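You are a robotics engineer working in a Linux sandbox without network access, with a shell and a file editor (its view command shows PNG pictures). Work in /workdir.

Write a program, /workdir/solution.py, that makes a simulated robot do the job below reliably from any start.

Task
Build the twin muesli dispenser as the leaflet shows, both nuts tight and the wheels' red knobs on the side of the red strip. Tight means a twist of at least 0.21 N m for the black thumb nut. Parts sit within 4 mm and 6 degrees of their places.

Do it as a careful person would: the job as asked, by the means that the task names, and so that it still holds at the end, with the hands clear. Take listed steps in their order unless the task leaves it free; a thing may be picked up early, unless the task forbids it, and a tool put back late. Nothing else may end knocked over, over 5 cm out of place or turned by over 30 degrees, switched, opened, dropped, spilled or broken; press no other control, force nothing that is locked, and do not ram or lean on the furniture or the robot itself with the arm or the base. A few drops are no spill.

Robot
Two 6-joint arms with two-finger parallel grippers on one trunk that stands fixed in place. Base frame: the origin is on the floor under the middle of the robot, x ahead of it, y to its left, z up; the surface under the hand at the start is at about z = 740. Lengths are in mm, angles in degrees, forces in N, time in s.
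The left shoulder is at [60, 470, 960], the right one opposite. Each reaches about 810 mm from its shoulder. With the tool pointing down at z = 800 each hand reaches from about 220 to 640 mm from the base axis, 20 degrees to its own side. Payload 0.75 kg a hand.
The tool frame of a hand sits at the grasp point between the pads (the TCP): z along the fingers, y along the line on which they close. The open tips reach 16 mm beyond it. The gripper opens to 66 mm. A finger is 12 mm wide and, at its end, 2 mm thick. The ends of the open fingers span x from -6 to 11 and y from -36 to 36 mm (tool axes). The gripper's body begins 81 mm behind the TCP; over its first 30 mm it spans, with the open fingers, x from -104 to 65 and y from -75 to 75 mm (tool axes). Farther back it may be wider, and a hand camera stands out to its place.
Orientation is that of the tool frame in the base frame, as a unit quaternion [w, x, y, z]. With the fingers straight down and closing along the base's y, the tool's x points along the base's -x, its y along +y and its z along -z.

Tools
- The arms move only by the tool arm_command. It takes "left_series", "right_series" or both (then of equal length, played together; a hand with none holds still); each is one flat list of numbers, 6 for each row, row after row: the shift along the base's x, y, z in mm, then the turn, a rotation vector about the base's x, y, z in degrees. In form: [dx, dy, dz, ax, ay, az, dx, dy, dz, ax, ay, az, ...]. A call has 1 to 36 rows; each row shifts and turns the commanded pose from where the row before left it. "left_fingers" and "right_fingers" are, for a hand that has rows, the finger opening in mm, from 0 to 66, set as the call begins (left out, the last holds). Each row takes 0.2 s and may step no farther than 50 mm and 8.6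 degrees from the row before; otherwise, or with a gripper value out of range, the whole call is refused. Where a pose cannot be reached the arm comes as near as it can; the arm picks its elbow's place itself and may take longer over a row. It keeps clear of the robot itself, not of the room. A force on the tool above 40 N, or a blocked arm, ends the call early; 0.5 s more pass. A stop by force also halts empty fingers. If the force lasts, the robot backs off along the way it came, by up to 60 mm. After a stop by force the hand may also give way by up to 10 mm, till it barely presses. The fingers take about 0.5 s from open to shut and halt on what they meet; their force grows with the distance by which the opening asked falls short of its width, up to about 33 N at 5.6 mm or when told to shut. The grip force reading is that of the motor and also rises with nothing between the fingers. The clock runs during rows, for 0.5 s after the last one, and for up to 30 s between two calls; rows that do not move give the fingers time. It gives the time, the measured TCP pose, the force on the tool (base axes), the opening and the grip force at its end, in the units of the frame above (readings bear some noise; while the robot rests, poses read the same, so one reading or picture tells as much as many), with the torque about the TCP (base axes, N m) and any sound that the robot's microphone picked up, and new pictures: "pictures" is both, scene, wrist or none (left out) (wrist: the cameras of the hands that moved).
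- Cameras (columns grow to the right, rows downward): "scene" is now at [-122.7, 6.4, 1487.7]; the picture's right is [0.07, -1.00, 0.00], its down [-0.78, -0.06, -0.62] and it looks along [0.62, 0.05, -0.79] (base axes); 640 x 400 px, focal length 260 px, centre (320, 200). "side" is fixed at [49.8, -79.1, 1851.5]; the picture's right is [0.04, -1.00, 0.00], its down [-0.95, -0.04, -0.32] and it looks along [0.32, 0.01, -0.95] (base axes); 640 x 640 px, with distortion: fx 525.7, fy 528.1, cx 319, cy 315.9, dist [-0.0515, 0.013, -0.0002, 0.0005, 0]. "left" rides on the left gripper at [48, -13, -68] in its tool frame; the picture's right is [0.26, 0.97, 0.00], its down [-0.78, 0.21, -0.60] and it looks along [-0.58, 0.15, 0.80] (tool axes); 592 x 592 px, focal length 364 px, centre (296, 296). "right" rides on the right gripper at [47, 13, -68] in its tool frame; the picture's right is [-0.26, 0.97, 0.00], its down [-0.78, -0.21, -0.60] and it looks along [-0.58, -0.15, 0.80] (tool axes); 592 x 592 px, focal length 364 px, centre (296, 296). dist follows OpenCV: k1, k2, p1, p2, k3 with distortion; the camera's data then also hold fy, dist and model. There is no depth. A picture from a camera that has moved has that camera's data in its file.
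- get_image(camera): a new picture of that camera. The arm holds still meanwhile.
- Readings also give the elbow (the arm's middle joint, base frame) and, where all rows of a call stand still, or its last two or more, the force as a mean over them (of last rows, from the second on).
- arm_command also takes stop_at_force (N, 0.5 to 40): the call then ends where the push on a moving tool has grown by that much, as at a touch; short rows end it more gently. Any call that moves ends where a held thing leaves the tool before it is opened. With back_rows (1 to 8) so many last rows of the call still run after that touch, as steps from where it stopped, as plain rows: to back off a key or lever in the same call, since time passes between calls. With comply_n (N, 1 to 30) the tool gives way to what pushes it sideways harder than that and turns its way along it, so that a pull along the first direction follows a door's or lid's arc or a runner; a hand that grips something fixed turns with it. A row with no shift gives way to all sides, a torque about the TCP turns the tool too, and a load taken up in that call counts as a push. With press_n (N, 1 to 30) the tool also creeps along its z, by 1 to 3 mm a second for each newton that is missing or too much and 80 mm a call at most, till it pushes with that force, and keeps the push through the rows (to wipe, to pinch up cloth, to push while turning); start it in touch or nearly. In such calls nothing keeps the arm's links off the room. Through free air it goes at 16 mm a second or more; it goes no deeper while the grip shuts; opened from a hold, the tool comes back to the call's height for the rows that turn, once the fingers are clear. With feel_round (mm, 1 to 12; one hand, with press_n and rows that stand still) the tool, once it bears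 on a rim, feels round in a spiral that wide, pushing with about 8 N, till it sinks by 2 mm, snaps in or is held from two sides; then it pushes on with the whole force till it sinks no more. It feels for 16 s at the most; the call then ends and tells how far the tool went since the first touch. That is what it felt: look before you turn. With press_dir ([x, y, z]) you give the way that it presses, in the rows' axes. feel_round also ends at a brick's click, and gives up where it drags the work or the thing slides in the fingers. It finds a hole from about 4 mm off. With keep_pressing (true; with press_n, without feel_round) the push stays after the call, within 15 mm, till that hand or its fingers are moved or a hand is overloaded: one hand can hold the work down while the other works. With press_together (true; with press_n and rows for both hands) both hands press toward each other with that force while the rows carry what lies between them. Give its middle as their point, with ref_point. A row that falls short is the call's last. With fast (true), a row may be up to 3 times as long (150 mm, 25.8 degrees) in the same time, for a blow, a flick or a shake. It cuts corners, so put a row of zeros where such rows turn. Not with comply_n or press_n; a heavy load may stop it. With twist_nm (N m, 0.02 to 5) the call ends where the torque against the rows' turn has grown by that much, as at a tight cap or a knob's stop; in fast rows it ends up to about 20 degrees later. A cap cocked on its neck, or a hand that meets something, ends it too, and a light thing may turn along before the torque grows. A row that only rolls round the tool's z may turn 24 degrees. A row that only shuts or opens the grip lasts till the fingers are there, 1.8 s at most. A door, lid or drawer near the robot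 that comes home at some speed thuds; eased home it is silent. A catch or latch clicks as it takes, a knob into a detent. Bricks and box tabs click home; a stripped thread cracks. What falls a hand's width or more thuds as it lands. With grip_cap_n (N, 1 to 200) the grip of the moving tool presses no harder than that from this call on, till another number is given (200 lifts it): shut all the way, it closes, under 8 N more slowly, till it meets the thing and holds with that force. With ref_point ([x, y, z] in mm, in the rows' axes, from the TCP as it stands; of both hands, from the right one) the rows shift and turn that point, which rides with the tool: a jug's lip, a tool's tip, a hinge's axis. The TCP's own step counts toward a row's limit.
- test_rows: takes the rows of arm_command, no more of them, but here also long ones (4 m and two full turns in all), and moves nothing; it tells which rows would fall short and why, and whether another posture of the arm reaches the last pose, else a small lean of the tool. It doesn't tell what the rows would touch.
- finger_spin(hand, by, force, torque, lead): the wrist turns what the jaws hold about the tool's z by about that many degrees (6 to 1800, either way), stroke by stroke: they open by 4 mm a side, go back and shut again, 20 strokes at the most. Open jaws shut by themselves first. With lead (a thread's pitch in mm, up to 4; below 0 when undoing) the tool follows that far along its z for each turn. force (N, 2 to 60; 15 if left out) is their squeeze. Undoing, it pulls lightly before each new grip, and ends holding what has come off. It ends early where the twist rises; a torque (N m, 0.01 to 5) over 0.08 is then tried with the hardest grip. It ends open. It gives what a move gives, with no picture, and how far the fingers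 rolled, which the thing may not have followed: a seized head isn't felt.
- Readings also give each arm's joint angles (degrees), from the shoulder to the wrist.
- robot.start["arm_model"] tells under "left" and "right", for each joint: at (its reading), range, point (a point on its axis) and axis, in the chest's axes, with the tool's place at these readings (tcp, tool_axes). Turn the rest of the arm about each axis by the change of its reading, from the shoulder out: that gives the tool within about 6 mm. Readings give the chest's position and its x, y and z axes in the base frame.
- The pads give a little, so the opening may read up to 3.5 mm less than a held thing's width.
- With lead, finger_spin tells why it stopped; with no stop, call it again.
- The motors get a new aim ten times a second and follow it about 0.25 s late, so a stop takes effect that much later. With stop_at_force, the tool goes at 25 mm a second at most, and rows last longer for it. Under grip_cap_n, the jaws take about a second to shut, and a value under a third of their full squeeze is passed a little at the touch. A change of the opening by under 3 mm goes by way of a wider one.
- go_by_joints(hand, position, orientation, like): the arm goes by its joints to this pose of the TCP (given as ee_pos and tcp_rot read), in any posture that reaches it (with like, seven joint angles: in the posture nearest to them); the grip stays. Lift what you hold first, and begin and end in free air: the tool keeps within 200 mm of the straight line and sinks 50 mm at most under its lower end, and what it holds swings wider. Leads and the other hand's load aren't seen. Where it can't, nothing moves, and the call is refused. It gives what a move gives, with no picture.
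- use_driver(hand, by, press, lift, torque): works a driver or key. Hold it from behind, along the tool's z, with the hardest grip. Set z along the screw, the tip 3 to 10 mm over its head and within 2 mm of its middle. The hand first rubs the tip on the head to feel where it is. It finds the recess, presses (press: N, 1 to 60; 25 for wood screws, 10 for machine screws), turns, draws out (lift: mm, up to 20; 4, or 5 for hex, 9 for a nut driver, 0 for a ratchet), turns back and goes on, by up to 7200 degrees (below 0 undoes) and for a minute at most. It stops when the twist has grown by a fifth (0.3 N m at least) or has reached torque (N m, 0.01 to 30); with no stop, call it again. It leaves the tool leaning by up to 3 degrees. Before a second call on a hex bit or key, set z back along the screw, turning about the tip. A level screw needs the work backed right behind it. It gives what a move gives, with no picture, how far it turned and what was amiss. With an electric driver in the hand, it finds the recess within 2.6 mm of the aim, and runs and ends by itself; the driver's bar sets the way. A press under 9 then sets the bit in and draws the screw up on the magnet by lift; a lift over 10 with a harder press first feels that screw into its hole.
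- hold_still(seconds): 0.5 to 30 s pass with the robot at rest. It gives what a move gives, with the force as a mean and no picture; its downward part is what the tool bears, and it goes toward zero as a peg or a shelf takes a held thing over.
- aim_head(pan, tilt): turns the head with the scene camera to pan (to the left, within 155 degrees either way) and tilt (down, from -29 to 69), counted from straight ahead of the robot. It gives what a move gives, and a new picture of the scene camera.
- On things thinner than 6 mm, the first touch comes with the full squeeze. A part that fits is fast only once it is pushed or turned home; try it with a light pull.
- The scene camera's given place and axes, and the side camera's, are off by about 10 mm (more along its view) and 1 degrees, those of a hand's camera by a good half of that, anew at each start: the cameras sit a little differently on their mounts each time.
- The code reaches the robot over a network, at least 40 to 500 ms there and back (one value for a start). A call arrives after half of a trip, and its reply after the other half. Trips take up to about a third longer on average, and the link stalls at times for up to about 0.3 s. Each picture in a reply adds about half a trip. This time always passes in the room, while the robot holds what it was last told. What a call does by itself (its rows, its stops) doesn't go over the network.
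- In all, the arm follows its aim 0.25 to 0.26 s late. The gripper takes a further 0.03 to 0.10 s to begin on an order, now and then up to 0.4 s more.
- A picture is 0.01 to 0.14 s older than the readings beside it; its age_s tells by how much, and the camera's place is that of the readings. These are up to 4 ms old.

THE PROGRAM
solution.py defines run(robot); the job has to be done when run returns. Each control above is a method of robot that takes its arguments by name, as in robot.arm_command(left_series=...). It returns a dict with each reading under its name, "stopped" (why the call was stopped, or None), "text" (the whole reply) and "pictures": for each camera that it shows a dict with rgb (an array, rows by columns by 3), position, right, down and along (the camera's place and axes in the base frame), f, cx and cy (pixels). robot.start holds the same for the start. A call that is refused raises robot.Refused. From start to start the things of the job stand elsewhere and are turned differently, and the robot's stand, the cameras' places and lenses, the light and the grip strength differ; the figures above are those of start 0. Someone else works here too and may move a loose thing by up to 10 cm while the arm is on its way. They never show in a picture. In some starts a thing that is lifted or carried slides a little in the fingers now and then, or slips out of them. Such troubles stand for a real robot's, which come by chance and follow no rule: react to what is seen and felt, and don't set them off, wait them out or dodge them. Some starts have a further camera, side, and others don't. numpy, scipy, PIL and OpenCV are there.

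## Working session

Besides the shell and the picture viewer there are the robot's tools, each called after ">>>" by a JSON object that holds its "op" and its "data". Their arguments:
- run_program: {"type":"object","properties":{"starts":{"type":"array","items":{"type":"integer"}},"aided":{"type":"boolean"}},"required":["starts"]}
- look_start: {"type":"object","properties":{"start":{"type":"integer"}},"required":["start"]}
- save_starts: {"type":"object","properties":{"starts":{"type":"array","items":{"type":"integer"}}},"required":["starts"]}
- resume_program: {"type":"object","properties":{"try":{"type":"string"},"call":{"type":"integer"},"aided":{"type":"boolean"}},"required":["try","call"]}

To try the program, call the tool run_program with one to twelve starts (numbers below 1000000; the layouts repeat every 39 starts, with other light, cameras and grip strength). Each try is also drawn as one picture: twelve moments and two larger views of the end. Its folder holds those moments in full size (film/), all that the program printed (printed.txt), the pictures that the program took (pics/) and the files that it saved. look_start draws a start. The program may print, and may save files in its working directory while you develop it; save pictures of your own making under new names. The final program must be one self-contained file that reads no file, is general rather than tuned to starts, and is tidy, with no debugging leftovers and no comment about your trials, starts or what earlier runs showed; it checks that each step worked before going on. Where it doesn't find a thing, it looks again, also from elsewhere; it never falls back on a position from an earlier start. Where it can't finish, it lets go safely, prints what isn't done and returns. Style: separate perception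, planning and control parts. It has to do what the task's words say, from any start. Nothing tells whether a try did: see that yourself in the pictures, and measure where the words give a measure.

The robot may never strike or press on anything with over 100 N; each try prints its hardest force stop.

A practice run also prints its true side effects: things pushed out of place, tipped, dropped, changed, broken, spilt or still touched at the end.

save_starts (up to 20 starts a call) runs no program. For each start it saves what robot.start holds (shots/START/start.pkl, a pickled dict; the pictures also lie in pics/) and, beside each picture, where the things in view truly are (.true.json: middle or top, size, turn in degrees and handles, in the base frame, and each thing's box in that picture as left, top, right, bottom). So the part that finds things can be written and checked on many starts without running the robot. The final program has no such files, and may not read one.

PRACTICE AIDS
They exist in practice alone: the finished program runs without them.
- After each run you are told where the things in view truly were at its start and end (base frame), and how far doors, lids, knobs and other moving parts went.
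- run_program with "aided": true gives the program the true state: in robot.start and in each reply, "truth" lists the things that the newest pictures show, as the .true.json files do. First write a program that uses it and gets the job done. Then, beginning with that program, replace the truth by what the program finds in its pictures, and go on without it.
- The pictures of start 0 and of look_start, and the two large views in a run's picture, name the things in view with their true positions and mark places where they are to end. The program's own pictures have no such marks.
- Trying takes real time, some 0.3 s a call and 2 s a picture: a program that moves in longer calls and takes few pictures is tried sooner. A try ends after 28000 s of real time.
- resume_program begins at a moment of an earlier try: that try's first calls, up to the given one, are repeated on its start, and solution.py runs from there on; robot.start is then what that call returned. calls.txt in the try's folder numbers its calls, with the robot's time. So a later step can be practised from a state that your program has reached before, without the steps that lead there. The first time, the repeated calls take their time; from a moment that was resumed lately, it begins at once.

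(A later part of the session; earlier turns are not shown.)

```bash
cd /workdir; cat src/45_world.py src/50_grips.py
```

```text
# ---------------------------------------------------------------------------
# Perception: what is known of the things, and how pictures change it
# ---------------------------------------------------------------------------

PAD = np.array([4.0, 0.0, 11.0])


def resting_spreads(find, shift, yaw):
    """The doubt about a thing that rests on the table."""
    return np.array([shift, shift, 0.15, 0.1, 0.1, yaw if find.kind.yaw_period(find.placement) else 0])


class Thing(Node):
    """It is located while it has a believed place, and sure once a hand's camera has seen it there.

    A lost thing may have fallen over; its pose then tells where it was last known to be.
    Its misses count the latest pictures in which it should have shown well and did not.
    """

    def __init__(self, belief, kind):
        super().__init__(belief, pose((420, 0, TABLE)), np.zeros(6))
        self.kind, self.shape = kind, kind.shape
        self.located = self.sure = self.lost = False
        self.support, self.misses = 0.0, 0

    def centre(self):
        return carry(self.placement(), self.shape.middle)

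    def held(self):
        return isinstance(self.parent, Hand)

    def landmark(self):
        return self.sure and not self.held() and (self.parent is None or self.parent.sure)

    def stands(self):
        return min(lean(self.placement() @ twin) for twin in self.kind.twins) < 15

    def body(self):
        return self.shape, self.placement()

    def unsettle(self, with_base=False):
        """Allows for its having moved a little: in the fingers, in the dispenser or on the table."""
        if self.held():
            self.loosen((3, 0.7, 3, 2, 7, 2), pose(PAD))
        elif self.parent:
            self.loosen((0.6, 0.6, 0.6, 0.4, 0.4, 0.4))
            if with_base:
                self.parent.unsettle()
        else:
            self.loosen((4, 4, 0, 0, 0, 1.5 if self.kind.yaw_period(self.local) else 0))

    def distrust(self):
        self.sure, self.lost = False, True

    def lose(self):
        self.attach(None)
        self.distrust()
        self.located = False


class World:
    def __init__(self, start):
        self.belief = Belief()
        self.hands = [Hand(self.belief, name, start) for name in ("left", "right")]
        self.neck = Node(self.belief, np.eye(4), np.zeros(6))
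        self.head = Node(self.belief, np.eye(4), (9, 9, 13, 0.9, 0.9, 0.9), self.neck)
        self.things = [Thing(self.belief, kind) for kind in KINDS for _ in range(kind.count)]
        self.base = self.all(BASE)[0]
        self.mat = None
        for hand in self.hands:
            self.find_fingers(hand, start["pictures"][hand.name])

    def all(self, kind):
        return [thing for thing in self.things if thing.kind is kind]

    def load(self, hand):
        return next((thing for thing in self.things if thing.parent is hand), None)

    def unsure(self):
        return [thing for thing in self.things if not thing.sure]

    def inset(self, points):
        """How far some points lie inside the mat's edges."""
        return -outside(self.mat, points)

    def ground(self, placement):
        return MAT if self.inset(placement[:3, 3]) > 20 else UNKNOWN

    def read(self, reply):
        for hand in self.hands:
            hand.read(reply)

    def jostle(self, amount):
        """Allows for the base having slid by about so many mm."""
        self.base.loosen(amount * np.array([1, 1, 0, 0, 0, 0.4]))

    def find_fingers(self, hand, picture):
        """Finds where the camera sits on the hand, from the fingers' outlines."""
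        expected = hand.seen_from(hand.camera)[0]
        sighting = sight(View(picture), jaws_shape(hand.opening), expected, hand.doubt(hand.camera))
        if sighting is not None and sighting.support > 0.75:
            self.belief.correct(hand, hand.camera, sighting)

    def view(self, picture, camera):
        """The picture without the robot's own arms."""
        view, frame = View(picture), inverse(camera.placement())
        for hand in self.hands:
            if camera is hand.camera:
                view.hide(hand.jaws(), frame @ hand.placement(), 4)
            else:
                for shape, placement in hand.bodies(hand.joints):
                    view.hide(shape, frame @ placement, 6)
        return view

    def around(self, thing, camera):
        frame = inverse(camera.placement())
        return [(other.shape, frame @ other.placement()) for other in self.things
                if other.located and other is not thing]

    def search(self, survey, accept):
        for thing in self.things:
            if thing.landmark() or thing.held():
                survey.explain(thing.shape, thing.placement())
        unsure = self.unsure()
        survey.search([thing.kind for thing in unsure], [thing.kind for thing in unsure if thing.lost], accept)

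    def under_leaflet(self, find):
        """Whether a find is just the leaflet's stand."""
        leaflet, middle = self.all(LEAFLET)[0], carry(find.placement, find.kind.shape.middle)
        return leaflet.located and outside(carry(leaflet.placement(), leaflet.shape.hull), middle) < 3

    def nearest(self, things, find):
        """The thing that a find most likely is."""
        def distance(thing):
            return np.linalg.norm((thing.placement() - find.placement)[:3, 3]) if thing.located else 120
        return min((thing for thing in things if thing.kind is find.kind), key=distance)

    def glimpse(self, picture):
        """Locates the unsure things roughly in a picture of the head's camera."""
        self.neck.local = stated_pose(picture)
        unsure, survey = self.unsure(), Survey(self.view(picture, self.head), self.head.placement())

        def accept(finds):
            find, thing = finds[0], self.nearest(unsure, finds[0])
            if self.under_leaflet(find):
                return None
            unsure.remove(thing)
            thing.reset(find.placement, resting_spreads(find, 50, 3))
            seen = thing.seen_from(self.head)[0]
            across = np.eye(3) - np.outer(unit(seen[:3, 3]), unit(seen[:3, 3]))
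            information = block_diag(across / 9, np.zeros((3, 3)))
            self.belief.correct(thing, self.head, Sighting(seen, information, np.zeros(6)))
            thing.located, thing.sure = True, find.kind.count == 1 and not thing.lost
            return find.placement

        if survey.mat.any():
            self.mat = survey.mat_corners()
            self.search(survey, accept)

    def look(self, hand, picture, focus=()):
        """Measures the load, the things in focus and a few landmarks in a hand's picture. Gives those seen."""
        hand.forget()
        camera, view, seen = hand.camera, self.view(picture, hand.camera), set()
        load = self.load(hand)
        if load and self.measure_load(view, camera, load):
            seen.add(load)
        edges = {thing: len(Outline(view, thing.shape, thing.seen_from(camera)[0], gap=5.0))
                 for thing in self.things if thing.landmark() and thing.kind is not LEAFLET}
        for thing in sorted(edges, key=lambda thing: -edges[thing]):
            assembly = [other for other in seen if self.base in (other, other.parent)]
            wanted = thing in focus or thing.parent is None or len(assembly) < 3
            if wanted and edges[thing] >= 12 and self.measure_landmark(view, camera, thing, bool(assembly)):
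                seen.add(thing)
        if self.unsure():
            survey = Survey(view, camera.placement(), 200 * any(thing.lost for thing in self.things))
            self.search(survey, lambda finds: self.confirm(view, camera, finds, seen))
        return seen

    def sight(self, view, camera, thing):
        behind = self.ground(thing.placement()) if thing.parent is None else UNKNOWN
        sighting = sight(view, thing.shape, thing.seen_from(camera)[0], thing.doubt(camera),
                         self.around(thing, camera), behind)
        return sighting and replace(sighting, support=sighting.support / thing.kind.clarity)

    def sight_wider(self, view, camera, thing, sighting, margin, with_base=False):
        """Looks again with more doubt about a thing that may have moved, and keeps that doubt if it fits better."""
        covariance = self.belief.covariance.copy()
        thing.unsettle(with_base)
        wider, needed = self.sight(view, camera, thing), 0.55
        if sighting:
            needed = max(needed, sighting.support + (-0.03 if sighting.surprise > 25 else margin))
        if wider and wider.support > needed:
            return wider
        self.belief.covariance = covariance
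        return sighting

    def measure_load(self, view, camera, load):
        """Measures a held thing, which may have slid in the fingers."""
        load.loosen((0.1, 0.05, 0.1, 0.1, 0.2, 0.1), pose(PAD))
        sighting = self.sight(view, camera, load)
        if not sighting or sighting.support < max(0.6, 0.9 * load.support) or sighting.surprise > 16:
            sighting = self.sight_wider(view, camera, load, sighting, 0.02)
        if not sighting or sighting.support < 0.45:
            return False
        self.belief.correct(load, camera, sighting)
        load.support = sighting.support
        return True

    def measure_landmark(self, view, camera, thing, base_known):
        """Measures a thing at rest. One on the table is no longer sure if it should show well and does not."""
        sighting = self.sight(view, camera, thing)
        if not sighting:
            return False
        poor = sighting.support < 0.6 or sighting.surprise > 20
        if poor and sighting.edges > 45 and not (thing is self.base and base_known):
            sighting = self.sight_wider(view, camera, thing, sighting, 0.1, not base_known)
        if sighting.support > 0.5 and sighting.surprise < 30:
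            self.belief.correct(thing, camera, sighting)
            thing.support, thing.misses = sighting.support, 0
            return True
        if sighting.support < 0.35 and sighting.edges > (200 if thing is self.base else 30):
            thing.misses += 1
            if thing.parent is None:
                thing.sure = False
        return False

    def reorient(self, hopper, camera, picture):
        """Takes the turn that fits a standing hopper best, as its square collar may have been hidden so far."""
        view, start, merits = self.view(picture, camera), hopper.local, {}
        hopper.loosen((0, 0, 0, 0, 0, 5))
        for angle in range(-30, 60, 15):
            hopper.local = start @ spun(2, angle)
            sighting = self.sight(view, camera, hopper)
            merits[angle] = (sighting.support if sighting else 0) + (0.025 if angle == 0 else 0)
        hopper.local = start @ spun(2, max(merits, key=merits.get))

    def best_match(self, view, camera, finds, leaning):
        """Of some finds, the one that fits the picture's edges best, and its sighting; None if none shows."""
        kind, frame, best = finds[0].kind, inverse(camera.placement()), None
        others = [(other.shape, frame @ other.placement()) for other in self.things if other.landmark()]
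        for find in finds:
            spreads = np.maximum(resting_spreads(find, 4, 5), (6, 6, 8, 8, 8, 8) if leaning else (0, 0, 1, 0.5, 0.5, 0))
            spreads = both(frame[:3, :3]) * spreads
            square = kind is HOPPER or kind is CHAMBER and kind.yaw_period(find.placement) < 360
            for angle in range(0, kind.period if square else 1, 30 if leaning else 15):
                turned = replace(find, placement=find.placement @ spun(2, angle))
                sighting = sight(view, kind.shape, frame @ turned.placement, spreads @ spreads.T, others,
                                 self.ground(find.placement), 6 if leaning else 2)
                if sighting and sighting.edges >= 30 and (not best or sighting.support > best[1].support):
                    best = turned, sighting
        return best and (best[0], replace(best[1], support=best[1].support / kind.clarity))

    def confirm(self, view, camera, finds, seen):
        """Takes one of some finds for an unsure thing if its edges show, too, and gives its pose.

        A lost thing may lean on something.
        """
        thing, match = self.nearest(self.unsure(), finds[0]), self.best_match(view, camera, finds, False)
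        if not match:
            return None
        (find, sighting), spreads = match, resting_spreads(match[0], 20, 10)
        if thing.lost and sighting.support < 0.8:
            match = self.best_match(view, camera, finds, True)
            if match and match[1].support > max(sighting.support + 0.1, 0.7):
                (find, sighting), spreads = match, (20, 20, 20, 15, 15, 15)
        shown = view.shows(view.project(carry(sighting.placement, thing.shape.skin))).mean()
        if (sighting.support < 0.6 or find.quality < (1.2 if sighting.support > 0.75 and thing.lost else 1.8)
                or shown < (0.3 if thing.kind.count == 1 else 0.7)):
            return None
        body, others = (thing.shape, camera.placement() @ sighting.placement), filter(Thing.landmark, self.things)
        if self.under_leaflet(find) or any(gap_between(body, other.body(), 0) < -4 for other in others):
            return None
        thing.reset(find.placement, spreads)
        self.belief.correct(thing, camera, sighting)
        thing.located, thing.sure, thing.lost, thing.misses = True, True, False, 0
        seen.add(thing)
        return thing.placement()


# ---------------------------------------------------------------------------
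# Planning: the leaflet's steps, and the ways to hold each part
# ---------------------------------------------------------------------------

NUT_SEAT, THREAD_PITCH, THREAD_LENGTH = 103.8, 1.25, 7.5


@dataclass(eq=False)
class Step:
    """A step of the leaflet: a kind of part, what it sits on, and its places along and above the base.

    The gates are the heights over its place at which the part may catch, at its guiding points.
    """
    kind: Kind
    support: Kind
    offsets: tuple
    height: float
    gates: list
    play: float
    guides: list

    def spreads(self):
        """How far a seated part may be shifted and turned from its place, along the base's axes."""
        if self.kind is WHEEL:
            return 0.8, 1.8, 0.4, 0.5, 60, 1.5
        if self.kind is NUT:
            return 0.3, 0.3, 3.0, 2.0, 2.0, 60
        return self.play, self.play, 0.3, 0.4, 0.4, 2.5 if self.kind.period else 60


STEPS = [
    Step(CUP, BASE, pair(50), 13.8, [5.1], 1.5, [(0, 0, 0)]),
    Step(PILLAR, BASE, pair(135), 13.8, [108.2], 0.5, [(0, 0, 0), (0, 0, 40)]),
    Step(YOKE, BASE, (0,), 93.8, [28.2, 10.0], 0.7, [(-135, 0, 0), (135, 0, 0)]),
    Step(NUT, BASE, pair(135), NUT_SEAT + THREAD_LENGTH, [18.2 - THREAD_LENGTH], 0.3, [(0, 0, 0), (0, 0, 15)]),
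    Step(CHAMBER, YOKE, pair(50), 91.5, [12.3], 1.3, [(-17, -17, 0), (17, 17, 0)]),
    Step(WHEEL, CHAMBER, pair(50), 131.3, [55.2], 1.5, [(0, -26, 0), (0, 26, 0)]),
    Step(HOPPER, CHAMBER, pair(50), 157.4, [8.1], 1.3, [(-23, -23, 0), (23, 23, 0)]),
    Step(LID, HOPPER, pair(50), 257.3, [8.1], 3.0, [(0, 0, 0)]),
]


@dataclass(eq=False)
class Goal:
    """Where a part is to go, after any of some turns: a pose on its support, or on the table if it has none."""
    local: np.ndarray
    turns: list
    step: Step = None
    support: Thing = None

    def placement(self):
        return self.local if self.support is None else self.support.placement() @ self.local

    def entry(self):
        return self.step.gates[0] if self.step else 0.0

    def spreads(self):
        return np.array(self.step.spreads() if self.step else (30, 30, 0.2, 0.2, 0.2, 30))

    def nearest_to(self, thing):
        """The goal's turn that a part is nearest to, as a pose in the frame of the part's parent."""
        wanted = min((self.placement() @ turn for turn in self.turns),
                     key=lambda wanted: np.abs(wanted - thing.placement())[:3, :3].sum())
        return inverse(thing.parent.placement()) @ wanted if thing.parent else wanted

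    def reached_by(self, thing):
        error = step_between(self.nearest_to(thing), thing.local)
        if thing.kind is NUT:
            error[2] = max(error[2], 0)
        return np.all(np.abs(error) <= self.spreads() + np.multiply((1.8, 1.8, 2.5, 3, 3, 3), 1 if self.step else 2))


@dataclass(eq=False)
class Place:
    """A place in the dispenser, and the part that was put there."""
    step: Step
    offset: float
    part: Thing = None
    tight: bool = False

    def __str__(self):
        return f"the {self.step.kind.name} at {self.offset:+} mm along the base"

    def local(self):
        return pose((self.offset, 0, self.step.height - self.tight * THREAD_LENGTH))

    def filled(self):
        return self.part is not None and isinstance(self.part.parent, Thing)

    def done(self):
        return self.filled() and (self.tight or self.step.kind is not NUT)


class Agenda:
    """The dispenser's places in the leaflet's order."""

    def __init__(self, world):
        self.world = world
        self.places = [Place(step, offset) for step in STEPS for offset in step.offsets]

    def undone(self):
        return [place for place in self.places if not place.done()]

    def fill(self, place, part):
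        for other in self.places:
            if other.part is part:
                other.part, other.tight = None, False
        place.part, place.tight = part, False

    def goal(self, place):
        step = place.step
        turns = [spun(1, angle) for angle in range(0, 360, 15)] if step.kind is WHEEL else step.kind.twins
        for below in self.places:
            if below.step.kind is step.support and below.offset in (0, place.offset) and below.filled():
                return Goal(inverse(below.local()) @ place.local(), turns, step, below.part)
        return Goal(place.local(), turns, step, self.world.base)

    def part_for(self, place, taken=()):
        """The loose part that was meant for a place, else the one that lies farthest towards its side."""
        base = inverse(self.world.base.placement())
        loose = [thing for thing in self.world.all(place.step.kind)
                 if thing.located and thing.parent is None and thing not in taken]
        if place.part in loose:
            return place.part
        return max(loose, key=lambda thing: place.offset * carry(base, thing.centre())[0], default=None)


DOWN = np.diag([-1.0, 1.0, -1.0])
FROM_ABOVE = (0, 10, 20, 30, 35, 40, 45, 50, 60, -10, -20, -30, -40, -50)
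FROM_BELOW = (-60, 70, -70, 90, -90, 110, -110, 125, -125, 135, -135, 150, -150, 180)
ALL_ROUND = FROM_ABOVE + FROM_BELOW


@dataclass(eq=False)
class Grip:
    """The tool's pose in a part's frame, the part's width there and the opening that passes over it.

    With a drop, the part is let go so far above its place, and slides down the rest of the way.
    A skew grip turns the part as the fingers close; the swing is that motion, in the part's frame.
    """
    tool: np.ndarray
    width: float
    opening: float
    cost: float
    drop: float
    swing: np.ndarray

    def passes(self, shape):
        """Whether the open hand is clear of the part."""
        part = shape, np.eye(4)
        return (gap_between((jaws_shape(self.opening), self.tool), part, 1) >= 1
                and gap_between((gripper_shape(1), self.tool), part, 4) >= 4)


def grips(point, yaws, width, opening, cost=0.0, tilts=FROM_ABOVE, best_tilt=10, drop=0.0, skew=0.0,
          frame=np.eye(4), pad=PAD):
    """Grips with the pads at this point, tilted about the line on which they close."""
    swing = pose(point, about(2, skew)) @ pose(np.negative(point))
    return [Grip(frame @ pose(point, about(2, yaw + skew) @ about(1, -tilt) @ DOWN) @ pose(-pad), width, opening,
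                 cost + min(((tilt - best_tilt) / (40 if tilt > best_tilt else 25)) ** 2, 6), drop, swing)
            for yaw in yaws for tilt in tilts]


GRIPS = {
    CUP: grips((0, 0, 28), [0], 52.5, 66, tilts=ALL_ROUND),
    PILLAR: grips((0, 0, 64), [0], 23.6, 44, tilts=ALL_ROUND),
    YOKE: [grip for x in range(-60, 61, 20) for grip in grips((x, 0, 8.5), [0], 57.6, 66, abs(x) / 10)]
    + grips((0, 0, 8.5), [90], 62.6, 66, 8),
    NUT: grips((0, 0, 11.5), [0], 29.4, 48, best_tilt=0) + grips((0, 0, 8.5), [0], 29.4, 48, 2, FROM_BELOW)
    + grips((0, 0, 13.5), [0], 29.4, 48, 16, (45, 50, 53, 56), pad=PAD + 3 * UP),
    CHAMBER: grips((0, 0, 58), [90], 55.8, 66, 0, ALL_ROUND) + grips((-16, 0, 58), [0], 55.8, 66, 2.5, ALL_ROUND)
    + [grip for skew in (0, 15, -15, 30, -30)
       for grip in grips((26.2, 0, 67), pair(90), 3.3, 30, 12 + abs(skew) / 10, (0, 30, 40, 50), skew=skew)],
    WHEEL: [grip for roll in range(0, 60, 15) for drop in (0, 15)
            for grip in grips((0, -46, 0), pair(90), 29.0, 46, drop / 5, drop=drop, frame=spun(1, roll))]
    + [grip for y in (-10, 12) for grip in grips((0, y, 0), pair(90), 42.0, 58, 8)],
    HOPPER: [grip for angle in range(0, 90, 15)
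             for grip in grips((0, 39.5, 97), (0, 180), 4.2, 26, frame=spun(2, angle))]
    + grips((0, 0, 7), [0], 56, 66, 6, FROM_BELOW),
    LID: grips((0, 0, 22), [0], 20.8, 42),
}
TWISTING_GRIPS = grips((0, 0, 10.5), [0], 29.4, 46, tilts=(0, 8, -8, 16, -16, 24, -24, 32, 40), best_tilt=0,
                       pad=PAD - (2.5, 0, 0))


@functools.cache
def grips_for(kind):
    return [grip for grip in GRIPS[kind] if grip.passes(kind.shape)]


def rod_grips(x, angle):
    """Grips on the base's rod at x in which a finger bears a pull at this angle to the base's length."""
    return [grip for slant in (0, 15, -15, 30, -30)
            for grip in grips((x, 0, 55), np.add(pair(90), angle + slant), 7.8, 40, (slant / 15) ** 2)]
```

```bash
cd /workdir; cat runs/022_start32/printed.txt; ls runs/022_start32 runs/022_start32/pics | head -40; cat dev/hooks.py; sed -n 1,169p src/25_parts.py | grep -n -i -A22 "def wheel\|def chamber"
```

```text
Setback: the wheel does not go home.
Setback: the wheel does not go home.
Setback: the wheel is not where it was.
Setback: the left arm was stopped (stopped in row 8 (left hand): the held thing left the tool; the commanded pose is now the measured one).
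Setback: the wheel does not go home.
Setback: the wheel does not go home.
Setback: the wheel is not where it was.
Setback: the wheel does not go home.
Not done: the wheel at +50 mm along the base, the hopper at -50 mm along the base, the hopper at +50 mm along the base, the lid at -50 mm along the base, the lid at +50 mm along the base.
runs/022_start32:
calls.txt
film
film.png
pics
printed.txt
solution.py

runs/022_start32/pics:
000_left.json
000_left.png
000_right.json
000_right.png
000_scene.json
000_scene.png
000_side.json
000_side.png
006_scene.json
006_scene.png
007_left.json
007_left.png
011_right.json
011_right.png
012_right.json
012_right.png
014_right.json
014_right.png
016_right.json
016_right.png
019_left.json
019_left.png
022_right.json
022_right.png
023_right.json
023_right.png
025_right.json
025_right.png
026_right.json
026_right.png
028_right.json


# ===== development hooks =====
import pickle, time, traceback, builtins, os, re, io, zlib, base64
np.set_printoptions(linewidth=200, suppress=True, precision=1)
_F = None; _TRUTH = {}
_S = dict(t=0, n=0, truth=[], k=0)
def log(*a):
    builtins.print('[%d %.0fs]' % (_S['n'], _S['t']), *a, file=_F, flush=True)
def print(*a):
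    log('PRINT', *a); builtins.print('[%d]' % _S['n'], *a)
_NAMES = {'dispenser base': BASE, 'wooden yoke': YOKE, 'portion cup': CUP, 'black pillar': PILLAR, 'wheel chamber': CHAMBER, 'paddle wheel': WHEEL, 'clear hopper': HOPPER, 'hopper lid': LID, 'black thumb nut': NUT}
class Proxy:
    def __init__(s, robot): s._r = robot; s.start = robot.start; s.Refused = robot.Refused
    def __getattr__(s, name):
        f = getattr(s._r, name)
        def g(**kw):
            _S['n'] += 1
            if _S['t'] > _S['limit']: raise Overtime()
            try: r = f(**kw)
            except Exception as e:
                log('REFUSED', name, e); raise
            _S['t'] = r.get('time', _S['t']); _S['r'] = r
            if r.get('pictures') and 'truth' in r: _S['truth'] = r['truth']; _TRUTH[_S['n']] = r['truth']
            extra = [l for l in r['text'].split('\n') if not re.match(r'(left_|right_|time:|chest|head pan|truth|(left|right) joints allow)', l) and l.strip()]
            if extra or r.get('stopped'): log('TEXT', name, ' / '.join(extra)[:400], '| stopped:', r.get('stopped'))
            if any('heard' in l for l in extra): builtins.print('[%d]' % _S['n'], [l for l in extra if 'heard' in l])
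            return r
        return g
def _ids():
    ids = {('kind', k.name): k for k in KINDS}; ids.update({('shape', k.name): k.shape for k in KINDS})
    ids.update({('step', i): s for i, s in enumerate(STEPS)})
    ids.update({('class', n): c for n, c in globals().items() if isinstance(c, type) and c.__module__ == Kind.__module__})
    return ids
def _dump(job):
    ids = {id(v): k for k, v in _ids().items()}; ids[id(job.robot)] = ('robot',)
    for a in job.arms.values(): ids[id(a.reply)] = ('reply',)
    for a in job.arms.values():
        if a.picture is not None: ids[id(a.picture)] = ('none',)
    class P(pickle.Pickler):
        def persistent_id(s, o): return ids.get(id(o))
    b = io.BytesIO(); P(b).dump(job); open('state%03d.bin' % _S['n'], 'wb').write(zlib.compress(b.getvalue()))
def _load(data, robot):
    ids = _ids(); ids.update({('robot',): robot, ('reply',): robot and robot.start, ('none',): None})
    class U(pickle.Unpickler):
        def persistent_load(s, k): return ids[k]
    return U(io.BytesIO(zlib.decompress(data))).load()
def _overlay(W, hand, picture, things, name):
    view = W.view(picture, hand.camera); im = picture['rgb'][..., ::-1].copy()
    for t in things:
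        T = t.seen_from(hand.camera)[0]; o = Outline(view, t.shape, T, W.around(t, hand.camera))
        if len(o) < 3: continue
        o.search(T, 3); w = o.misfit(T, 1.2)[1] / o.weights
        for p, k in zip(view.project(carry(T, o.points)), w): cv2.circle(im, tuple(np.rint(p * 4).astype(int)), 3, (0, 255, 0) if k > .3 else (0, 0, 255), -1, cv2.LINE_AA, 2)
    cv2.imwrite(name, im, [cv2.IMWRITE_JPEG_QUALITY, 85])
_correct = Belief.correct
def correct(self, node, camera, s):
    if isinstance(node, Thing) and s.edges: _S.setdefault('c', []).append('%s%s %.2f/%d/%.0f' % ('*' if node.held() else '', node.kind.name[:3], s.support, s.edges, s.surprise))
    return _correct(self, node, camera, s)
Belief.correct = correct
_wider = World.sight_wider
def sight_wider(self, view, camera, thing, sighting, *a):
    r = _wider(self, view, camera, thing, sighting, *a)
    if r is not sighting: _S.setdefault('c', []).append('WIDE(%.2f)' % (sighting.support if sighting else 0))
    return r
World.sight_wider = sight_wider
_ml = World.measure_landmark
def measure_landmark(self, view, camera, thing, *a):
    m = thing.misses; r = _ml(self, view, camera, thing, *a)
    if thing.misses > m: _S.setdefault('c', []).append('MISS:%s%d' % (thing.kind.name[:3], thing.misses))
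    return r
World.measure_landmark = measure_landmark
_look = World.look; _LOOKS = []
def look(self, hand, picture, *a, **kw):
    _S['c'] = []; t0 = time.process_time(); seen = _look(self, hand, picture, *a, **kw); load = self.load(hand); txt = ''
    if load:
        g = _S.get('goal')
        if g is not None and np.linalg.norm((g() - load.placement())[:2, 3]) < 15: txt += ' off%s' % step_between(g(), load.placement())
        if _S.get('grip') is not None: txt += ' inhand%s' % step_between(pose(PAD), load.local @ _S['grip'].tool @ pose(PAD))
    elif _S.get('thing') is not None and _S.get('grip') is not None:
        th = _S['thing']
        if th.parent is None or th.kind is NUT: txt += ' togo%s' % step_between(hand.placement() @ pose(PAD), th.placement() @ _S['grip'].tool @ pose(PAD))
        if th.kind is NUT and th.parent is self.base: txt += ' h %.2f base %s' % (th.local[2, 3] - NUT_SEAT, np.r_[self.base.local[:2, 3], heading(self.base.local[:, 0])])
    log(' look', hand.name[0], ' '.join(_S['c']), txt, 'F%s' % np.array(_S['r'][hand.name + '_wrist_force']).round(), 'op', hand.opening, 'unsure %s' % [t.kind.name for t in self.unsure()] if self.unsure() else '', '%.1fs' % (time.process_time() - t0))
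    _LOOKS.append((_S['n'], hand.name, hand.opening, hand.camera.local.copy(), hand.joints.copy(), [(t.kind.name, t.seen_from(hand.camera)[0], t.held(), t in seen, t.parent is not None) for t in self.things if t.located]))
    _overlay(self, hand, picture, set(seen) | ({load} if load else set()) | {t for t in (a[0] if a else ()) if t is not None and t.located}, 'o%03d.jpg' % _S['n'])
    return seen
World.look = look
_glimpse = World.glimpse
def glimpse(self, picture):
    un = self.unsure(); _glimpse(self, picture)
    log('GLIMPSE', ['%s %s %.0f' % (t.kind.name, t.centre().round(), lean(t.local)) if t.located else t.kind.name + ' NONE' for t in un])
    if len(un) < 6: log('  TRUE', [(t['name'], t['centre'], t['yaw'], t['tilt']) for t in _S['truth'] if _NAMES.get(t['name']) in [u.kind for u in un]])
World.glimpse = glimpse
_pick = pick
def pick(arm, thing, grip):
    _S.update(thing=thing, grip=grip, goal=None); T = grip.tool
    log('PICK', thing.kind.name, arm.hand.name, thing.centre(), 'lean %.0f' % lean(thing.placement()), 'tilt %.0f' % (180 - lean(thing.placement() @ T)), 'drop', grip.drop, 'q', arm.hand.joints)
    return _pick(arm, thing, grip)
_init = Insertion.__init__
def init(self, arm, goal, turn):
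    _init(self, arm, goal, turn); _S.update(goal=self.target)
Insertion.__init__ = init
_press = Insertion.press
def press(self, height, pace, by_way_of=()):
    _press(self, height, pace, by_way_of); log('  PRESS', self.thing.kind.name, 'to %.1f %s -> h %.1f' % (height, 'circles' if by_way_of else '', self.height()), self.gaps()[:, 2] if self.goal.step else '')
Insertion.press = press
_confirm = Job.confirm
def confirm(self, thing, goal):
    log('PLACED', thing.kind.name, 'table' if goal.step is None else '', step_between(goal.placement(), thing.placement())); _S.update(thing=None, goal=None)
    return _confirm(self, thing, goal)
Job.confirm = confirm
_tighten = Tightening.run
def tighten(self):
    arm, nut, stroke = self.arm, self.nut, self.stroke
    _S.update(thing=nut, grip=stroke.grip, goal=None); log('TIGHTEN', arm.hand.name, 'tilt %.0f' % (180 - lean(stroke.grip.tool)), 'angle', stroke.angle, 'q', arm.hand.joints)
    _tighten(self); _S.update(thing=None); builtins.print('[%d] twists' % _S['n'], ' '.join('%.2f' % t for t in self.twists[-4:]))
Tightening.run = tighten
_screw = Arm.screw
def screw(self, axis, tool, angle, **kw):
    q = self.hand.joints
    if _S.get('yaws') and self.twist() > 0.1: kw['picture'] = True
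    r = _screw(self, axis, tool, angle, **kw)
    yaw = [t['yaw'] for t in _S['truth'] if 'nut' in t['name'] and np.linalg.norm(np.array(t['centre']) - axis[:3, 3]) < 50] if kw.get('picture') else ''
    log('  SCREW %.0f -> roll %.1f twist %.2f' % (angle, self.hand.joints[5] - q[5], self.twist()), 'op', self.hand.opening, yaw)
    return r
Arm.screw = screw
_print = print
def print(m):
    if m.startswith('Not done'): m = m[:60] + '...'
    if _S.get('last') != m: _print(m[:110])
    _S['last'] = m
class Overtime(BaseException): pass
_S['limit'] = 2600
def _dumping(name):
    f = getattr(Job, name)
    def g(self, *a):
        log('STATE', name, *map(str, a)); _dump(self); return f(self, *a)
    setattr(Job, name, g)
for _n in 'install', 'fasten', 'clear_hands': _dumping(_n)
_prep = Planner.preparation
def preparation(self, agenda, settled, *a):
    t0 = time.process_time(); r = _prep(self, agenda, settled, *a)
    log('PREPARE', r[0] and (r[0].kind.name, r[0].centre(), r[1].local[:3, 3]), '%.0fs' % (time.process_time() - t0)); return r
Planner.preparation = preparation
_haul = Planner.haul
def haul(self):
    r = _haul(self); B = self.world.base.placement()
    log('HAUL', B[:2, 3], '%.1f' % heading(B[:, 0]), 'remote %.0f' % self.remoteness(B), r and (r.hand.name, r.shift, r.end[:2, 3], round(heading(r.end[:, 0]), 1), round(self.remoteness(r.end))), [(t['centre'], t['yaw']) for t in _S['truth'] if 'base' in t['name']])
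    if r: _S.update(thing=self.world.base, grip=r.grip, goal=None)
    return r
Planner.haul = haul
_learn = Servo.learn
_SERVO = []
def learn(self, errors, ways):
    _SERVO.append((_S['n'], self.linkage.senses[0], errors, ways, self.learned.copy())); return _learn(self, errors, ways)
Servo.learn = learn
_run = run
def run(robot):
    global _F
    _F = open('log.txt', 'w'); t0 = time.time()
    try: _run(Proxy(robot))
    except (Exception, Overtime) as e:
        log('EXC', traceback.format_exc()); builtins.print('EXC', repr(e))
    pickle.dump(_LOOKS, open('looks.pkl', 'wb')); pickle.dump(_SERVO, open('servo.pkl', 'wb')); pickle.dump(_TRUTH, open('truth.pkl', 'wb'))
    builtins.print('calls', _S['n'], 'sim %.0f real %.0f cpu %.0f' % (_S['t'], time.time() - t0, time.process_time()))
_print2 = print
def print(m):
    import sys
    e = sys.exc_info()[1]
    if e is not None and not isinstance(e, Setback): log('EXC', traceback.format_exc()); builtins.print('EXC', repr(e))
    _print2(m)
61:def chamber_shape():
62-    shape = Shape()
63-    outer, inner, spigot, hole = 27.9, 24.6, 17.4, 14.7
64-    slot = [(8.0, 74), (4.8, 68.5), (4.8, 35.9)]
65-    for side in pair(1):
66-        wall = inner * side, outer * side
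67-        shape.block(wall, pair(outer), (12.3, 74), WHITE)
68-        shape.block(pair(outer), wall, (12.3, 35.9), WHITE)
69-        for half, zs in (outer, (12.3, 14.9)), (spigot, (0, 12.3)):
70-            shape.block((hole * side, half * side), pair(half), zs, WHITE)
71-            shape.block(pair(half), (hole * side, half * side), zs, WHITE)
72-        for cheek in pair(1):
73-            shape.solid([(cheek * x, y, z) for y in wall for x, z in slot + [(outer, 35.9), (outer, 74)]], WHITE)
74-        for half in inner, outer:
75-            shape.path([(half * side, -half, 74), (half * side, half, 74)])
76-            rim = [(half, 74)] + slot
77-            shape.path([(x, half * side, z) for x, z in [(-x, z) for x, z in rim] + rim[::-1]])
78-    shape.uprights(pair(outer), pair(outer), (12.3, 74))
79-    for half, z in (outer, 12.3), (hole, 14.9), (spigot, 0):
80-        shape.rectangle(pair(half), pair(half), z)
81-    return shape.finish()
82-
83-
84:def wheel_shape():
85-    """The axle runs along y through the origin, which lies amid the paddles; the knob is on the -y side."""
86-    shape = Shape()
87-    axle = spun(0, -90)
88-    shape.drum((14.5, 14.5), (-53.7, -35.9), RED, frame=axle)
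89-    shape.drum((3.9, 3.9), (-35.9, 33.7), STEEL, frame=axle)
90-    shape.drum((7.0, 7.0), pair(22.4), WHITE, frame=axle, outline=False)
91-    for radius, z in (14.5, -53.7), (14.5, -35.9), (3.9, 33.7):
92-        shape.circle(radius, z, axle)
93-    for angle in range(0, 360, 60):
94-        paddle = axle @ spun(2, angle)
95-        shape.block((0, 21), pair(1), pair(22.4), WHITE, paddle)
96-        shape.path([(7, 0, -22.4), (21, 0, -22.4), (21, 0, 22.4), (7, 0, 22.4)], frame=paddle)
97-    return shape.finish()
98-
99-
100-def hopper_shape():
101-    shape = Shape(3.0)
102-    for side, (half, zs) in itertools.product(pair(1), ((23.3, (0, 8.1)), (28.0, (8.1, 11.6)))):
103-        shape.block((21 * side, half * side), pair(half), zs, BLACK)
104-        shape.block(pair(half), (21 * side, half * side), zs, BLACK)
105-    for half, z in (21.0, 0), (23.3, 0), (28.0, 8.1), (28.0, 11.6):
106-        shape.rectangle(pair(half), pair(half), z)
```

```bash
cd /workdir; sed -n 1,215p src/55_planner.py
```

```text
# ---------------------------------------------------------------------------
# Planning: free postures and routes
# ---------------------------------------------------------------------------

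def trunk_shape():
    shape = Shape()
    shape.block((-100, 177), pair(620), (770, 835), BLACK)
    for side in pair(470):
        shape.drum((100, 70), (835, 900), BLACK, frame=pose((60, side, 0)), outline=False)
    return shape.finish()


TRUNK = trunk_shape()
HOVER, LIFT, ABOVE = 55.0, 30.0, 18.0
EASY, FEASIBLE = 14.0, 40.0


def height_of(body):
    return carry(body[1], body[0].hull)[:, 2].min() - TABLE


def backed(tools, distance):
    return tools @ pose((0, 0, -distance))


def lifted(frames, height):
    return pose(height * UP) @ frames


def strain(hand, tools):
    """The cost of the posture at each tool pose; infinite where it is out of reach."""
    joints = hand.joints_for(tools)
    room = hand.linkage.room(joints)
    tilt = np.degrees(np.arccos(np.clip(-tools[..., 2, 2], -1, 1)))
    cost = (np.maximum(25 - room, 0) / 14) ** 2 + (np.maximum(13 - room, 0) / 3.5) ** 2
    cost += (tilt / 35) ** 2 + (joints[..., 3] / 90) ** 2 + (joints[..., 5] / 200) ** 2
    return np.where((room > 0) & (tilt < 75), cost, np.inf)


def arm_gap(hand, joints, opening, obstacles, limit, load=None):
    """How near an arm in this posture, or its load, comes to the obstacles, the table or the trunk."""
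    jaws, gripper, forearm, _ = hand.bodies(joints, opening)
    bodies = [jaws, gripper, forearm] + ([(load.shape, jaws[1] @ load.local)] if load else [])
    limit = min(limit, height_of(jaws) + 12, *map(height_of, bodies[1:]))
    for body, obstacle in itertools.product(bodies, obstacles + [(TRUNK, np.eye(4))]):
        if limit > 0:
            limit = gap_between(body, obstacle, limit)
    return limit


class Site:
    """The ways to hold a part at one place, where it may have any of some poses."""

    def __init__(self, hands, grips, poses, obstacles, entry=0.0):
        self.hands, self.grips, self.obstacles, self.place = hands, grips, obstacles, poses[0, :3, 3]
        tools = np.array([lifted(poses, grip.drop if entry else 0) @ grip.tool for grip in grips])
        top = lifted(poses @ np.array([grip.tool for grip in grips])[:, None], max(entry + ABOVE, LIFT))
        self.stations = np.stack([tools, backed(tools, HOVER / 2), backed(tools, HOVER), top], 2)
        self.strains = {hand: strain(hand, self.stations).max(-1) for hand in hands}
        self.known = {}

    def best(self, hand, g):
        """The cost and the index of the best pose for a hand with grip g; tight places cost more."""
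        if (hand, g) not in self.known:
            best, strains = (np.inf, -1), self.strains[hand][g]
            for index in np.argsort(strains):
                if strains[index] < best[0]:
                    best = min(best, (strains[index] + self.tightness(hand, g, index), index))
            self.known[hand, g] = best
        return self.known[hand, g]

    def usable(self):
        return transfer(self, self) is not None

    def tightness(self, hand, g, index):
        opening, tools, gap = self.grips[g].opening, self.stations[g, index], 12.0
        if height_of((hand.jaws(opening), tools[0])) < 1:
            return np.inf
        for tool in tools:
            gap = arm_gap(hand, hand.joints_for(tool), opening, self.obstacles, gap)
            if gap < 2:
                return np.inf
        return ((12 - gap) / 6) ** 2


@dataclass
class Transfer:
    """A hand, a grip, and which of the part's poses it takes at either site."""
    cost: float
    hand: Hand
    grip: Grip
    twin: int
    turn: int


def transfer(source, target, limit=np.inf):
    """The best way from one site to another with one grip, for less than the limit; None if there is none."""
    own, best = np.array([grip.cost for grip in source.grips]), None
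    options = [(bound, hand, g) for hand in source.hands
               for g, bound in enumerate(own + source.strains[hand].min(1) + target.strains[hand].min(1))]
    for bound, hand, g in sorted(options, key=lambda option: option[0]):
        if bound >= limit:
            break
        picking, index = source.best(hand, g)
        if picking < limit and (cost := own[g] + picking + target.best(hand, g)[0]) < limit:
            limit = cost
            best = Transfer(cost, hand, source.grips[g], index, target.best(hand, g)[1])
    return best


@dataclass
class Stroke:
    """A hand, its grip on a nut, and how far it can turn the nut with that grip."""
    hand: Hand
    grip: Grip
    angle: float


@dataclass
class Haul:
    """A hand, its grip on one of the base's rods, the shift of that rod and the pose that the base will take."""
    hand: Hand
    grip: Grip
    shift: np.ndarray
    end: np.ndarray


class Planner:
    def __init__(self, world):
        self.world, self.home = world, None
        self.random = np.random.default_rng(0)

    def obstacles(self, *ignored, moved=None):
        """The shapes and poses of the things at rest, some of them perhaps at other poses."""
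        return [(thing.shape, (moved or {}).get(thing, thing.placement())) for thing in self.world.things
                if thing.located and not thing.held() and thing not in ignored]

    def gap(self, hand):
        return arm_gap(hand, hand.joints, None, self.obstacles(), 30, self.world.load(hand))

    def site(self, thing, goal=None, obstacles=None):
        """The site of a part where it is, or at a goal."""
        goal = goal or Goal(thing.placement(), thing.kind.twins)
        return Site(self.world.hands, grips_for(thing.kind), goal.placement() @ np.array(goal.turns),
                    obstacles or self.obstacles(thing), goal.entry())

    def remoteness(self, base):
        """With the base at this pose, how far from the nearer shoulder the hardest hopper or wheel is fitted."""
        places = carry(base, list(itertools.product(pair(50), (0, -46), [0])))
        return max(min(np.linalg.norm((place - hand.linkage.shoulder)[:2]) for hand in self.world.hands)
                   for place in places)

    def haul(self):
        """The best way to drag a remote base nearer, by 4 cm and 20 degrees in all at most; None if there is none."""
        base, hands, best = self.world.base, self.world.hands, None
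        start, others, least = base.placement(), self.obstacles(base), self.remoteness(base.placement()) - 5
        self.home = start.copy() if self.home is None else self.home
        if least < 670:
            return None
        for x, angle, length in itertools.product(pair(135), range(0, 360, 15), (25, 40, 55, 70)):
            shift, (rod, pivot) = length * (start @ spun(2, angle))[:3, 0], carry(start, [(x, 0, 0), (-x, 0, 0)])
            end = pose(rod + shift, about(2, heading(x * (rod + shift - pivot)))) @ pose((-x, 0, 0))
            cost, change = max(self.remoteness(end), 660) + length / 10, step_between(self.home, end)
            if (cost < least and np.linalg.norm(change[:3]) < 40 and abs(change[5]) < 20
                    and all(gap_between((base.shape, end), other, 10) >= 10 for other in others)):
                holds = rod_grips(x, angle)
                plan = transfer(Site(hands, holds, start[None], others + [base.body()]),
                                Site(hands, holds, shifted(start, shift)[None], others), FEASIBLE)
                if plan:
                    best, least = Haul(plan.hand, plan.grip, shift, end), cost
        return best

    def forecast(self, agenda):
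        """For each loose part, its sites on the table and in the dispenser once the earlier parts are in."""
        sites, moved = {}, {}
        for place in agenda.places:
            thing = None if place.filled() else agenda.part_for(place, moved)
            if thing:
                obstacles, goal = self.obstacles(thing, moved=moved), agenda.goal(place)
                sites[thing] = self.site(thing, None, obstacles), self.site(thing, goal, obstacles)
                moved[thing] = goal.placement()
        return sites

    def free_spots(self, thing):
        """Places well inside the mat where this thing could stand clear of the others."""
        spots = np.array([(x, y, TABLE) for x in range(250, 600, 25) for y in range(-500, 501, 25)])
        spots, needed = spots[self.world.inset(spots) > 70], np.ptp(thing.shape.hull, axis=0)[:2].min() / 2 + 28
        for shape, placement in self.obstacles(thing):
            spots = spots[outside(carry(placement, shape.hull), spots) > needed]
        return spots

    def stops(self, thing, spots, rest):
        """Goals on the table at these spots, in this rest, that leave room all round."""
        obstacles, middle = self.obstacles(thing), carry(rest, thing.shape.middle) * (1, 1, 0)
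        for spot, yaw in itertools.product(spots, np.arange(0, thing.kind.yaw_period(rest) or 1, 30)):
            placement = pose(spot, about(2, yaw)) @ pose(-middle) @ rest
            if min(gap_between((thing.shape, placement), other, 20) for other in obstacles) >= 20:
                yield Goal(placement, thing.kind.twins)

    def handy_spots(self, thing, places, away_from=None):
        """A choice of free spots, in easy reach of the arms nearest to some places; those near the thing first."""
        shoulders = [min((hand.linkage.shoulder for hand in self.world.hands),
                         key=lambda shoulder: np.linalg.norm(shoulder - place)) for place in places]
        spots = [spot for spot in self.free_spots(thing)
                 if not away_from or np.linalg.norm(spot - away_from.centre()) > 130]
        spots.sort(key=lambda spot: np.linalg.norm(spot - thing.centre()) + sum(
            max(np.linalg.norm(spot - shoulder) - 500, 0) ** 2 / 10 for shoulder in shoulders))
        return spots[:3] + spots[3:80:8]

    def relay(self, thing, target, rest, limit=FEASIBLE, away_from=None, all_the_way=True):
        """A goal on the table, in this rest, by way of which a part gets to a site; or None.

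        If it need not get all the way, it is enough that it can be picked there among the site's obstacles.
        """
        source, best = self.site(thing), None
```

>>> {"op": "save_starts", "data": {"starts": [29,30,31,32,33,34,35,36,37,38]}}

```text
shots/29: start.pkl, pics/000_scene.true.json, pics/000_right.true.json, pics/000_left.true.json, pics/000_side.true.json
shots/30: start.pkl, pics/000_scene.true.json, pics/000_right.true.json, pics/000_left.true.json, pics/000_side.true.json
shots/31: start.pkl, pics/000_scene.true.json, pics/000_right.true.json, pics/000_left.true.json, pics/000_side.true.json
shots/32: start.pkl, pics/000_scene.true.json, pics/000_right.true.json, pics/000_left.true.json, pics/000_side.true.json
shots/33: start.pkl, pics/000_scene.true.json, pics/000_right.true.json, pics/000_left.true.json, pics/000_side.true.json
shots/34: start.pkl, pics/000_scene.true.json, pics/000_right.true.json, pics/000_left.true.json, pics/000_side.true.json
shots/35: start.pkl, pics/000_scene.true.json, pics/000_right.true.json, pics/000_left.true.json, pics/000_side.true.json
shots/36: start.pkl, pics/000_scene.true.json, pics/000_right.true.json, pics/000_left.true.json, pics/000_side.true.json
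shots/37: start.pkl, pics/000_scene.true.json, pics/000_right.true.json, pics/000_left.true.json, pics/000_side.true.json
shots/38: start.pkl, pics/000_scene.true.json, pics/000_right.true.json, pics/000_left.true.json, pics/000_side.true.json
```

```bash
cd /workdir; cat dev/t_mock.py; cat dev/replay.py; cat dev/mk.sh; grep -n -A28 "def jaws_shape" src/25_parts.py
```

```text
# Logic test: ideal robot, belief = truth. usage: t_mock.py [drop=kind:rest] N...
import json,os
from util import *
import lib
Servo.FRICTION=Servo.FRICTION*0;Servo.LOADED_FRICTION=Servo.FRICTION
LF={12:(655,50,0),0:(647,-23,-3),1:(669,-55,7),10:(694,-26,8),11:(711,138,5),13:(686,-84,7),14:(746,-33,0),18:(752,49,-8),21:(611,62,7),24:(642,24,8),25:(676,161,3),27:(717,-6,-2),5:(695,-5,1)}
def truth_of(k):
    truth={}
    for f in glob.glob(f'/workdir/shots/{k}/pics/*.true.json'):
        j=json.load(open(f));j=j['things'] if isinstance(j,dict) else j
        for t in j: truth[(t['name'],*t['centre'])]=t
    return list(truth.values())
class Fake:
    class Refused(Exception): pass
    def __init__(s,k,drop):
        s.k=k;s.start=pickle.load(open(f'/workdir/shots/{k}/start.pkl','rb'));s.r={a:b for a,b in s.start.items() if a!='pictures'};s.cmd={};s.rows=0;s.calls=0;s.drop=drop;s.fallen={};s.rng=np.random.default_rng(k)
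    def reply(s,name,stopped=None):
        arm=[a for a in s.job.arms.values() if a.hand.name==name][0];L=arm.linkage;q=L.joints(s.cmd[name]);q=q+Servo.SAG*L.loads(q);T=L.tool(q)
        assert L.room(q)>-9,('limit',q)
        s.r[name+'_ee_pos']=T[:3,3];s.r[name+'_tcp_rot']=np.roll(Rotation.from_matrix(T[:3,:3]).as_quat(),1);s.r['stopped']=stopped;s.calls+=1
        return dict(s.r)
    def go_by_joints(s,hand,position,orientation,like):
        s.cmd[hand]=pose(position,Rotation.from_quat(np.roll(orientation,-1)).as_matrix());return s.reply(hand)
    def aim_head(s,pan,tilt): return dict(s.r,pictures={'scene':None})
    def arm_command(s,pictures,twist_nm=None,**kw):
        name='left' if 'left_series' in kw else 'right';arm=[a for a in s.job.arms.values() if a.hand.name==name][0]
        rows=np.reshape(kw[name+'_series'],(-1,6));assert len(rows)<=36 and np.linalg.norm(rows[:,:3],axis=1).max()<=50 and np.linalg.norm(rows[:,3:],axis=1).max()<=8.6,rows
        if name not in s.cmd: s.cmd[name]=arm.command
        s.rows+=len(rows)+3
        for r in rows: s.cmd[name]=nudged(s.cmd[name],r)
        o=kw.get(name+'_fingers')
        if o is not None: s.r[name+'_opening']=o if o else arm.grip.width-0.5;s.r[name+'_ft_torque']=[0,0,0]
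        if s.r[name+'_opening']<30 and arm.grip and not s.job.world.load(arm.hand):
            nut=min(s.job.world.all(NUT),key=lambda n:np.linalg.norm(n.centre()-s.cmd[name][:3,3]))
            if nut.parent and nut.local[2,3]<NUT_SEAT+0.01: s.r[name+'_ft_torque']=[0,0,0.5]
        load=s.job.world.load(arm.hand)
        if s.drop and load and load.kind.name==s.drop[0] and len(rows)>9:
            rest=load.kind.rests[int(s.drop[1])];s.drop=None;s.r[name+'_opening']=0.1
            spots=s.job.planner.free_spots(load);spots=spots[np.argsort(np.linalg.norm(spots-s.home[load][:3,3],axis=1))[:12]]
            g=list(s.job.planner.stops(load,spots,rest));s.fallen[load]=g[s.rng.integers(len(g))].local
            return s.reply(name,'the held thing left the tool')
        return s.reply(name)
def main(k,drop):
    R=Fake(k,drop);job=R.job=Job(R);W=job.world;out=[];t0=time.time()
    def glimpse(self,picture):
        self.mat=np.array([(x,y,740.) for x in (245,935) for y in (-590,600)])
        if not self.base.located:
            for t in truth_of(k):
                th=[x for x in W.all(NAMES[t['name']]) if not x.located][0];th.local=truth_pose(t);th.located=th.sure=True
            lf=W.all(LEAFLET)[0];x,y,a=LF.get(k,(max([640]+[t.local[0,3]+65 for t in W.things if t.located and abs(t.local[1,3])<230]),0,0));lf.local=pose((x,y,740),about(2,a));lf.located=lf.sure=True
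            for th in W.things:
                if not th.located: th.local=pose((600,520*(1 if W.all(th.kind)[0].local[1,3]<0 else -1),740))@th.kind.rests[0];th.located=th.sure=True;out.append('made:'+th.kind.name)
            R.home={t:t.local for t in W.things}
        for th,T in R.fallen.items(): th.reset(T,np.zeros(6));th.located=th.sure=True;th.lost=False
        R.fallen={}
        for th in W.things:
            if th.located: th.sure=True;th.lost=False
    World.glimpse=glimpse
    World.look=lambda self,hand,picture,focus=():{t for t in self.things if t.located}
    Node.loosen=lambda *a:None
    World.reorient=lambda *a:None
    def confirm(self,thing,goal):
        w=min((goal.placement()@t for t in goal.turns),key=lambda w:np.abs(w-thing.placement())[:3,:3].sum());thing.reset(inverse(thing.parent.placement())@w if thing.parent else w,np.zeros(6),thing.parent)
        if not goal.step: out.append('R'+thing.kind.name[:3]+('' if thing.stands() else '%.0f'%lean(w)))
    Job.confirm=confirm
    lib.print=lambda m:out.append('\n     '+m[:150]) if '\n     '+m[:150] not in out else None
    def tighten(self):
        out.append('s%.0f/%d'%(180-lean(self.stroke.grip.tool),self.stroke.angle));TG(self)
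    Tightening.run=tighten
    job.run()
    print('%2d'%k,'calls',R.calls,'sim %.0f'%(R.rows*.2),'cpu %.0f'%(time.time()-t0),' '.join(out),flush=True)
TG=Tightening.run
if __name__=='__main__':
    drop=None
    for a in sys.argv[1:]:
        if a.startswith('drop='): drop=a[5:].split(':')
        else: main(int(a),drop)
import sys,re,json,glob,os,pickle,functools
import lib
from lib import *
_src=open('/workdir/dev/hooks.py').read()
_ns=vars(lib); exec('import pickle,io,zlib\n'+_src[_src.index('def _ids():'):_src.index('def _overlay')],_ns)
np.set_printoptions(linewidth=200,suppress=True,precision=2)
NAMES={'dispenser base':BASE,'wooden yoke':YOKE,'portion cup':CUP,'black pillar':PILLAR,'wheel chamber':CHAMBER,'paddle wheel':WHEEL,'clear hopper':HOPPER,'hopper lid':LID,'black thumb nut':NUT}
def state(run,n): return _ns['_load'](open(f'/workdir/runs/{run}/state{n:03d}.bin','rb').read(),None)
@functools.cache
def loglines(run):
    out=[]
    for l in open(f'/workdir/runs/{run}/log.txt'):
        m=re.match(r'\[(\d+) ',l)
        if m: out.append((int(m.group(1)),l))
    return out
@functools.cache
def small(f): return cv2.resize(cv2.imread(f),(148,148),interpolation=cv2.INTER_AREA)
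def picture(run,n):
    l=[l for k,l in loglines(run) if k==n and ' look ' in l][0]; name='left' if ' look l' in l else 'right'
    op=float(re.search(r' op (\S+)',l).group(1))
    o=cv2.resize(cv2.imread(f'/workdir/runs/{run}/o{n:03d}.jpg'),(148,148),interpolation=cv2.INTER_AREA).astype(float)
    fs=[f for f in glob.glob(f'/workdir/runs/{run}/pics/*_{name}.png') if n-3<=int(os.path.basename(f)[:3])<=n*1.15+22]
    f=min(fs,key=lambda f:np.abs(small(f)-o).mean())
    p=json.load(open(f[:-3]+'json')); p['rgb']=cv2.imread(f)[...,::-1].copy()
    return name,p,op
def put(W,name,p,op):
    h=[h for h in W.hands if h.name==name][0]
    steps=[step_between(h.mounts[0],m) for m in h.mounts]
    h.joints=h.linkage.joints(stated_pose(p)@inverse(nudged(h.mounts[0],np.mean(steps,0)))); h.opening=op
    return h
def firsts(run):
    "state call, kind name, call of the first look after it"
    L=loglines(run)
    for i,(n,l) in enumerate(L):
        if 'STATE install' in l:
            k=[m for m,x in L[i:] if ' look ' in x][0]; kind=l.split('the ')[1].split()[0]
            yield n,kind,k,float(l.split(' at ')[1].split()[0])
#!/bin/bash
# builds solution.py with development hooks (extra files given as arguments are appended)
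cd /workdir && python dev/build.py && cat dev/lib.py dev/hooks.py "$@" > solution.py && python -c "import solution"
134:def jaws_shape(opening):
135-    """The two fingers, with the edges that the hand's camera sees."""
136-    shape = Shape(1.5)
137-    back, front, outside = (-0.9, -0.1, 15.6), (8.8, 0.1, 16.0), (8.8, 1.6, 16.0)
138-    tip = [back, front, outside, (-0.9, 1.4, 15.6), (-23.2, 6.15, -45), (-23.2, 26, -45),
139-           (-20, 24.6, -36), (19.3, 24.6, -36), (19.3, 3.5, -36)]
140-    root = [(x, y, z) for z, xs, ys in ((-32, (-19, 19), (4.5, 23)), (-43, (-25, 31), (5.5, 27)),
141-                                       (-55, (-26, 32), (7, 28)), (-81, (-22, 22), (7, 29)))
142-            for x in xs for y in ys]
143-    for side in pair(1):
144-        finger = pose((0, side * opening / 2, 0), np.diag([1, side, 1]))
145-        shape.solid(carry(finger, tip), BLACK)
146-        shape.solid(carry(finger, root), BLACK)
147-        shape.path([(-23.2, 6.15, -45), back, front], frame=finger)
148-        shape.path([outside, (15.0, 15.3, -15)], frame=finger)
149-    return shape.finish()
150-
151-
152-@functools.cache
153-def gripper_shape(side):
154-    shape = Shape()
155-    shape.block(pair(25), pair(75), (-112, -80), BLACK)
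156-    shape.solid([(x, y, z) for x, z in ((38, -76), (58, -60), (66, -72), (60, -96), (20, -96))
157-                 for y in (13 * side - 14, 13 * side + 14)], BLACK)
158-    shape.solid([(x, y, z) for x, z in ((-104, -112), (-80, -86), (-30, -110), (-30, -150), (-72, -150))
159-                 for y in pair(26)], BLACK)
160-    shape.drum((40, 45), (-225, -112), BLACK, outline=False)
161-    return shape.finish()
162-
```

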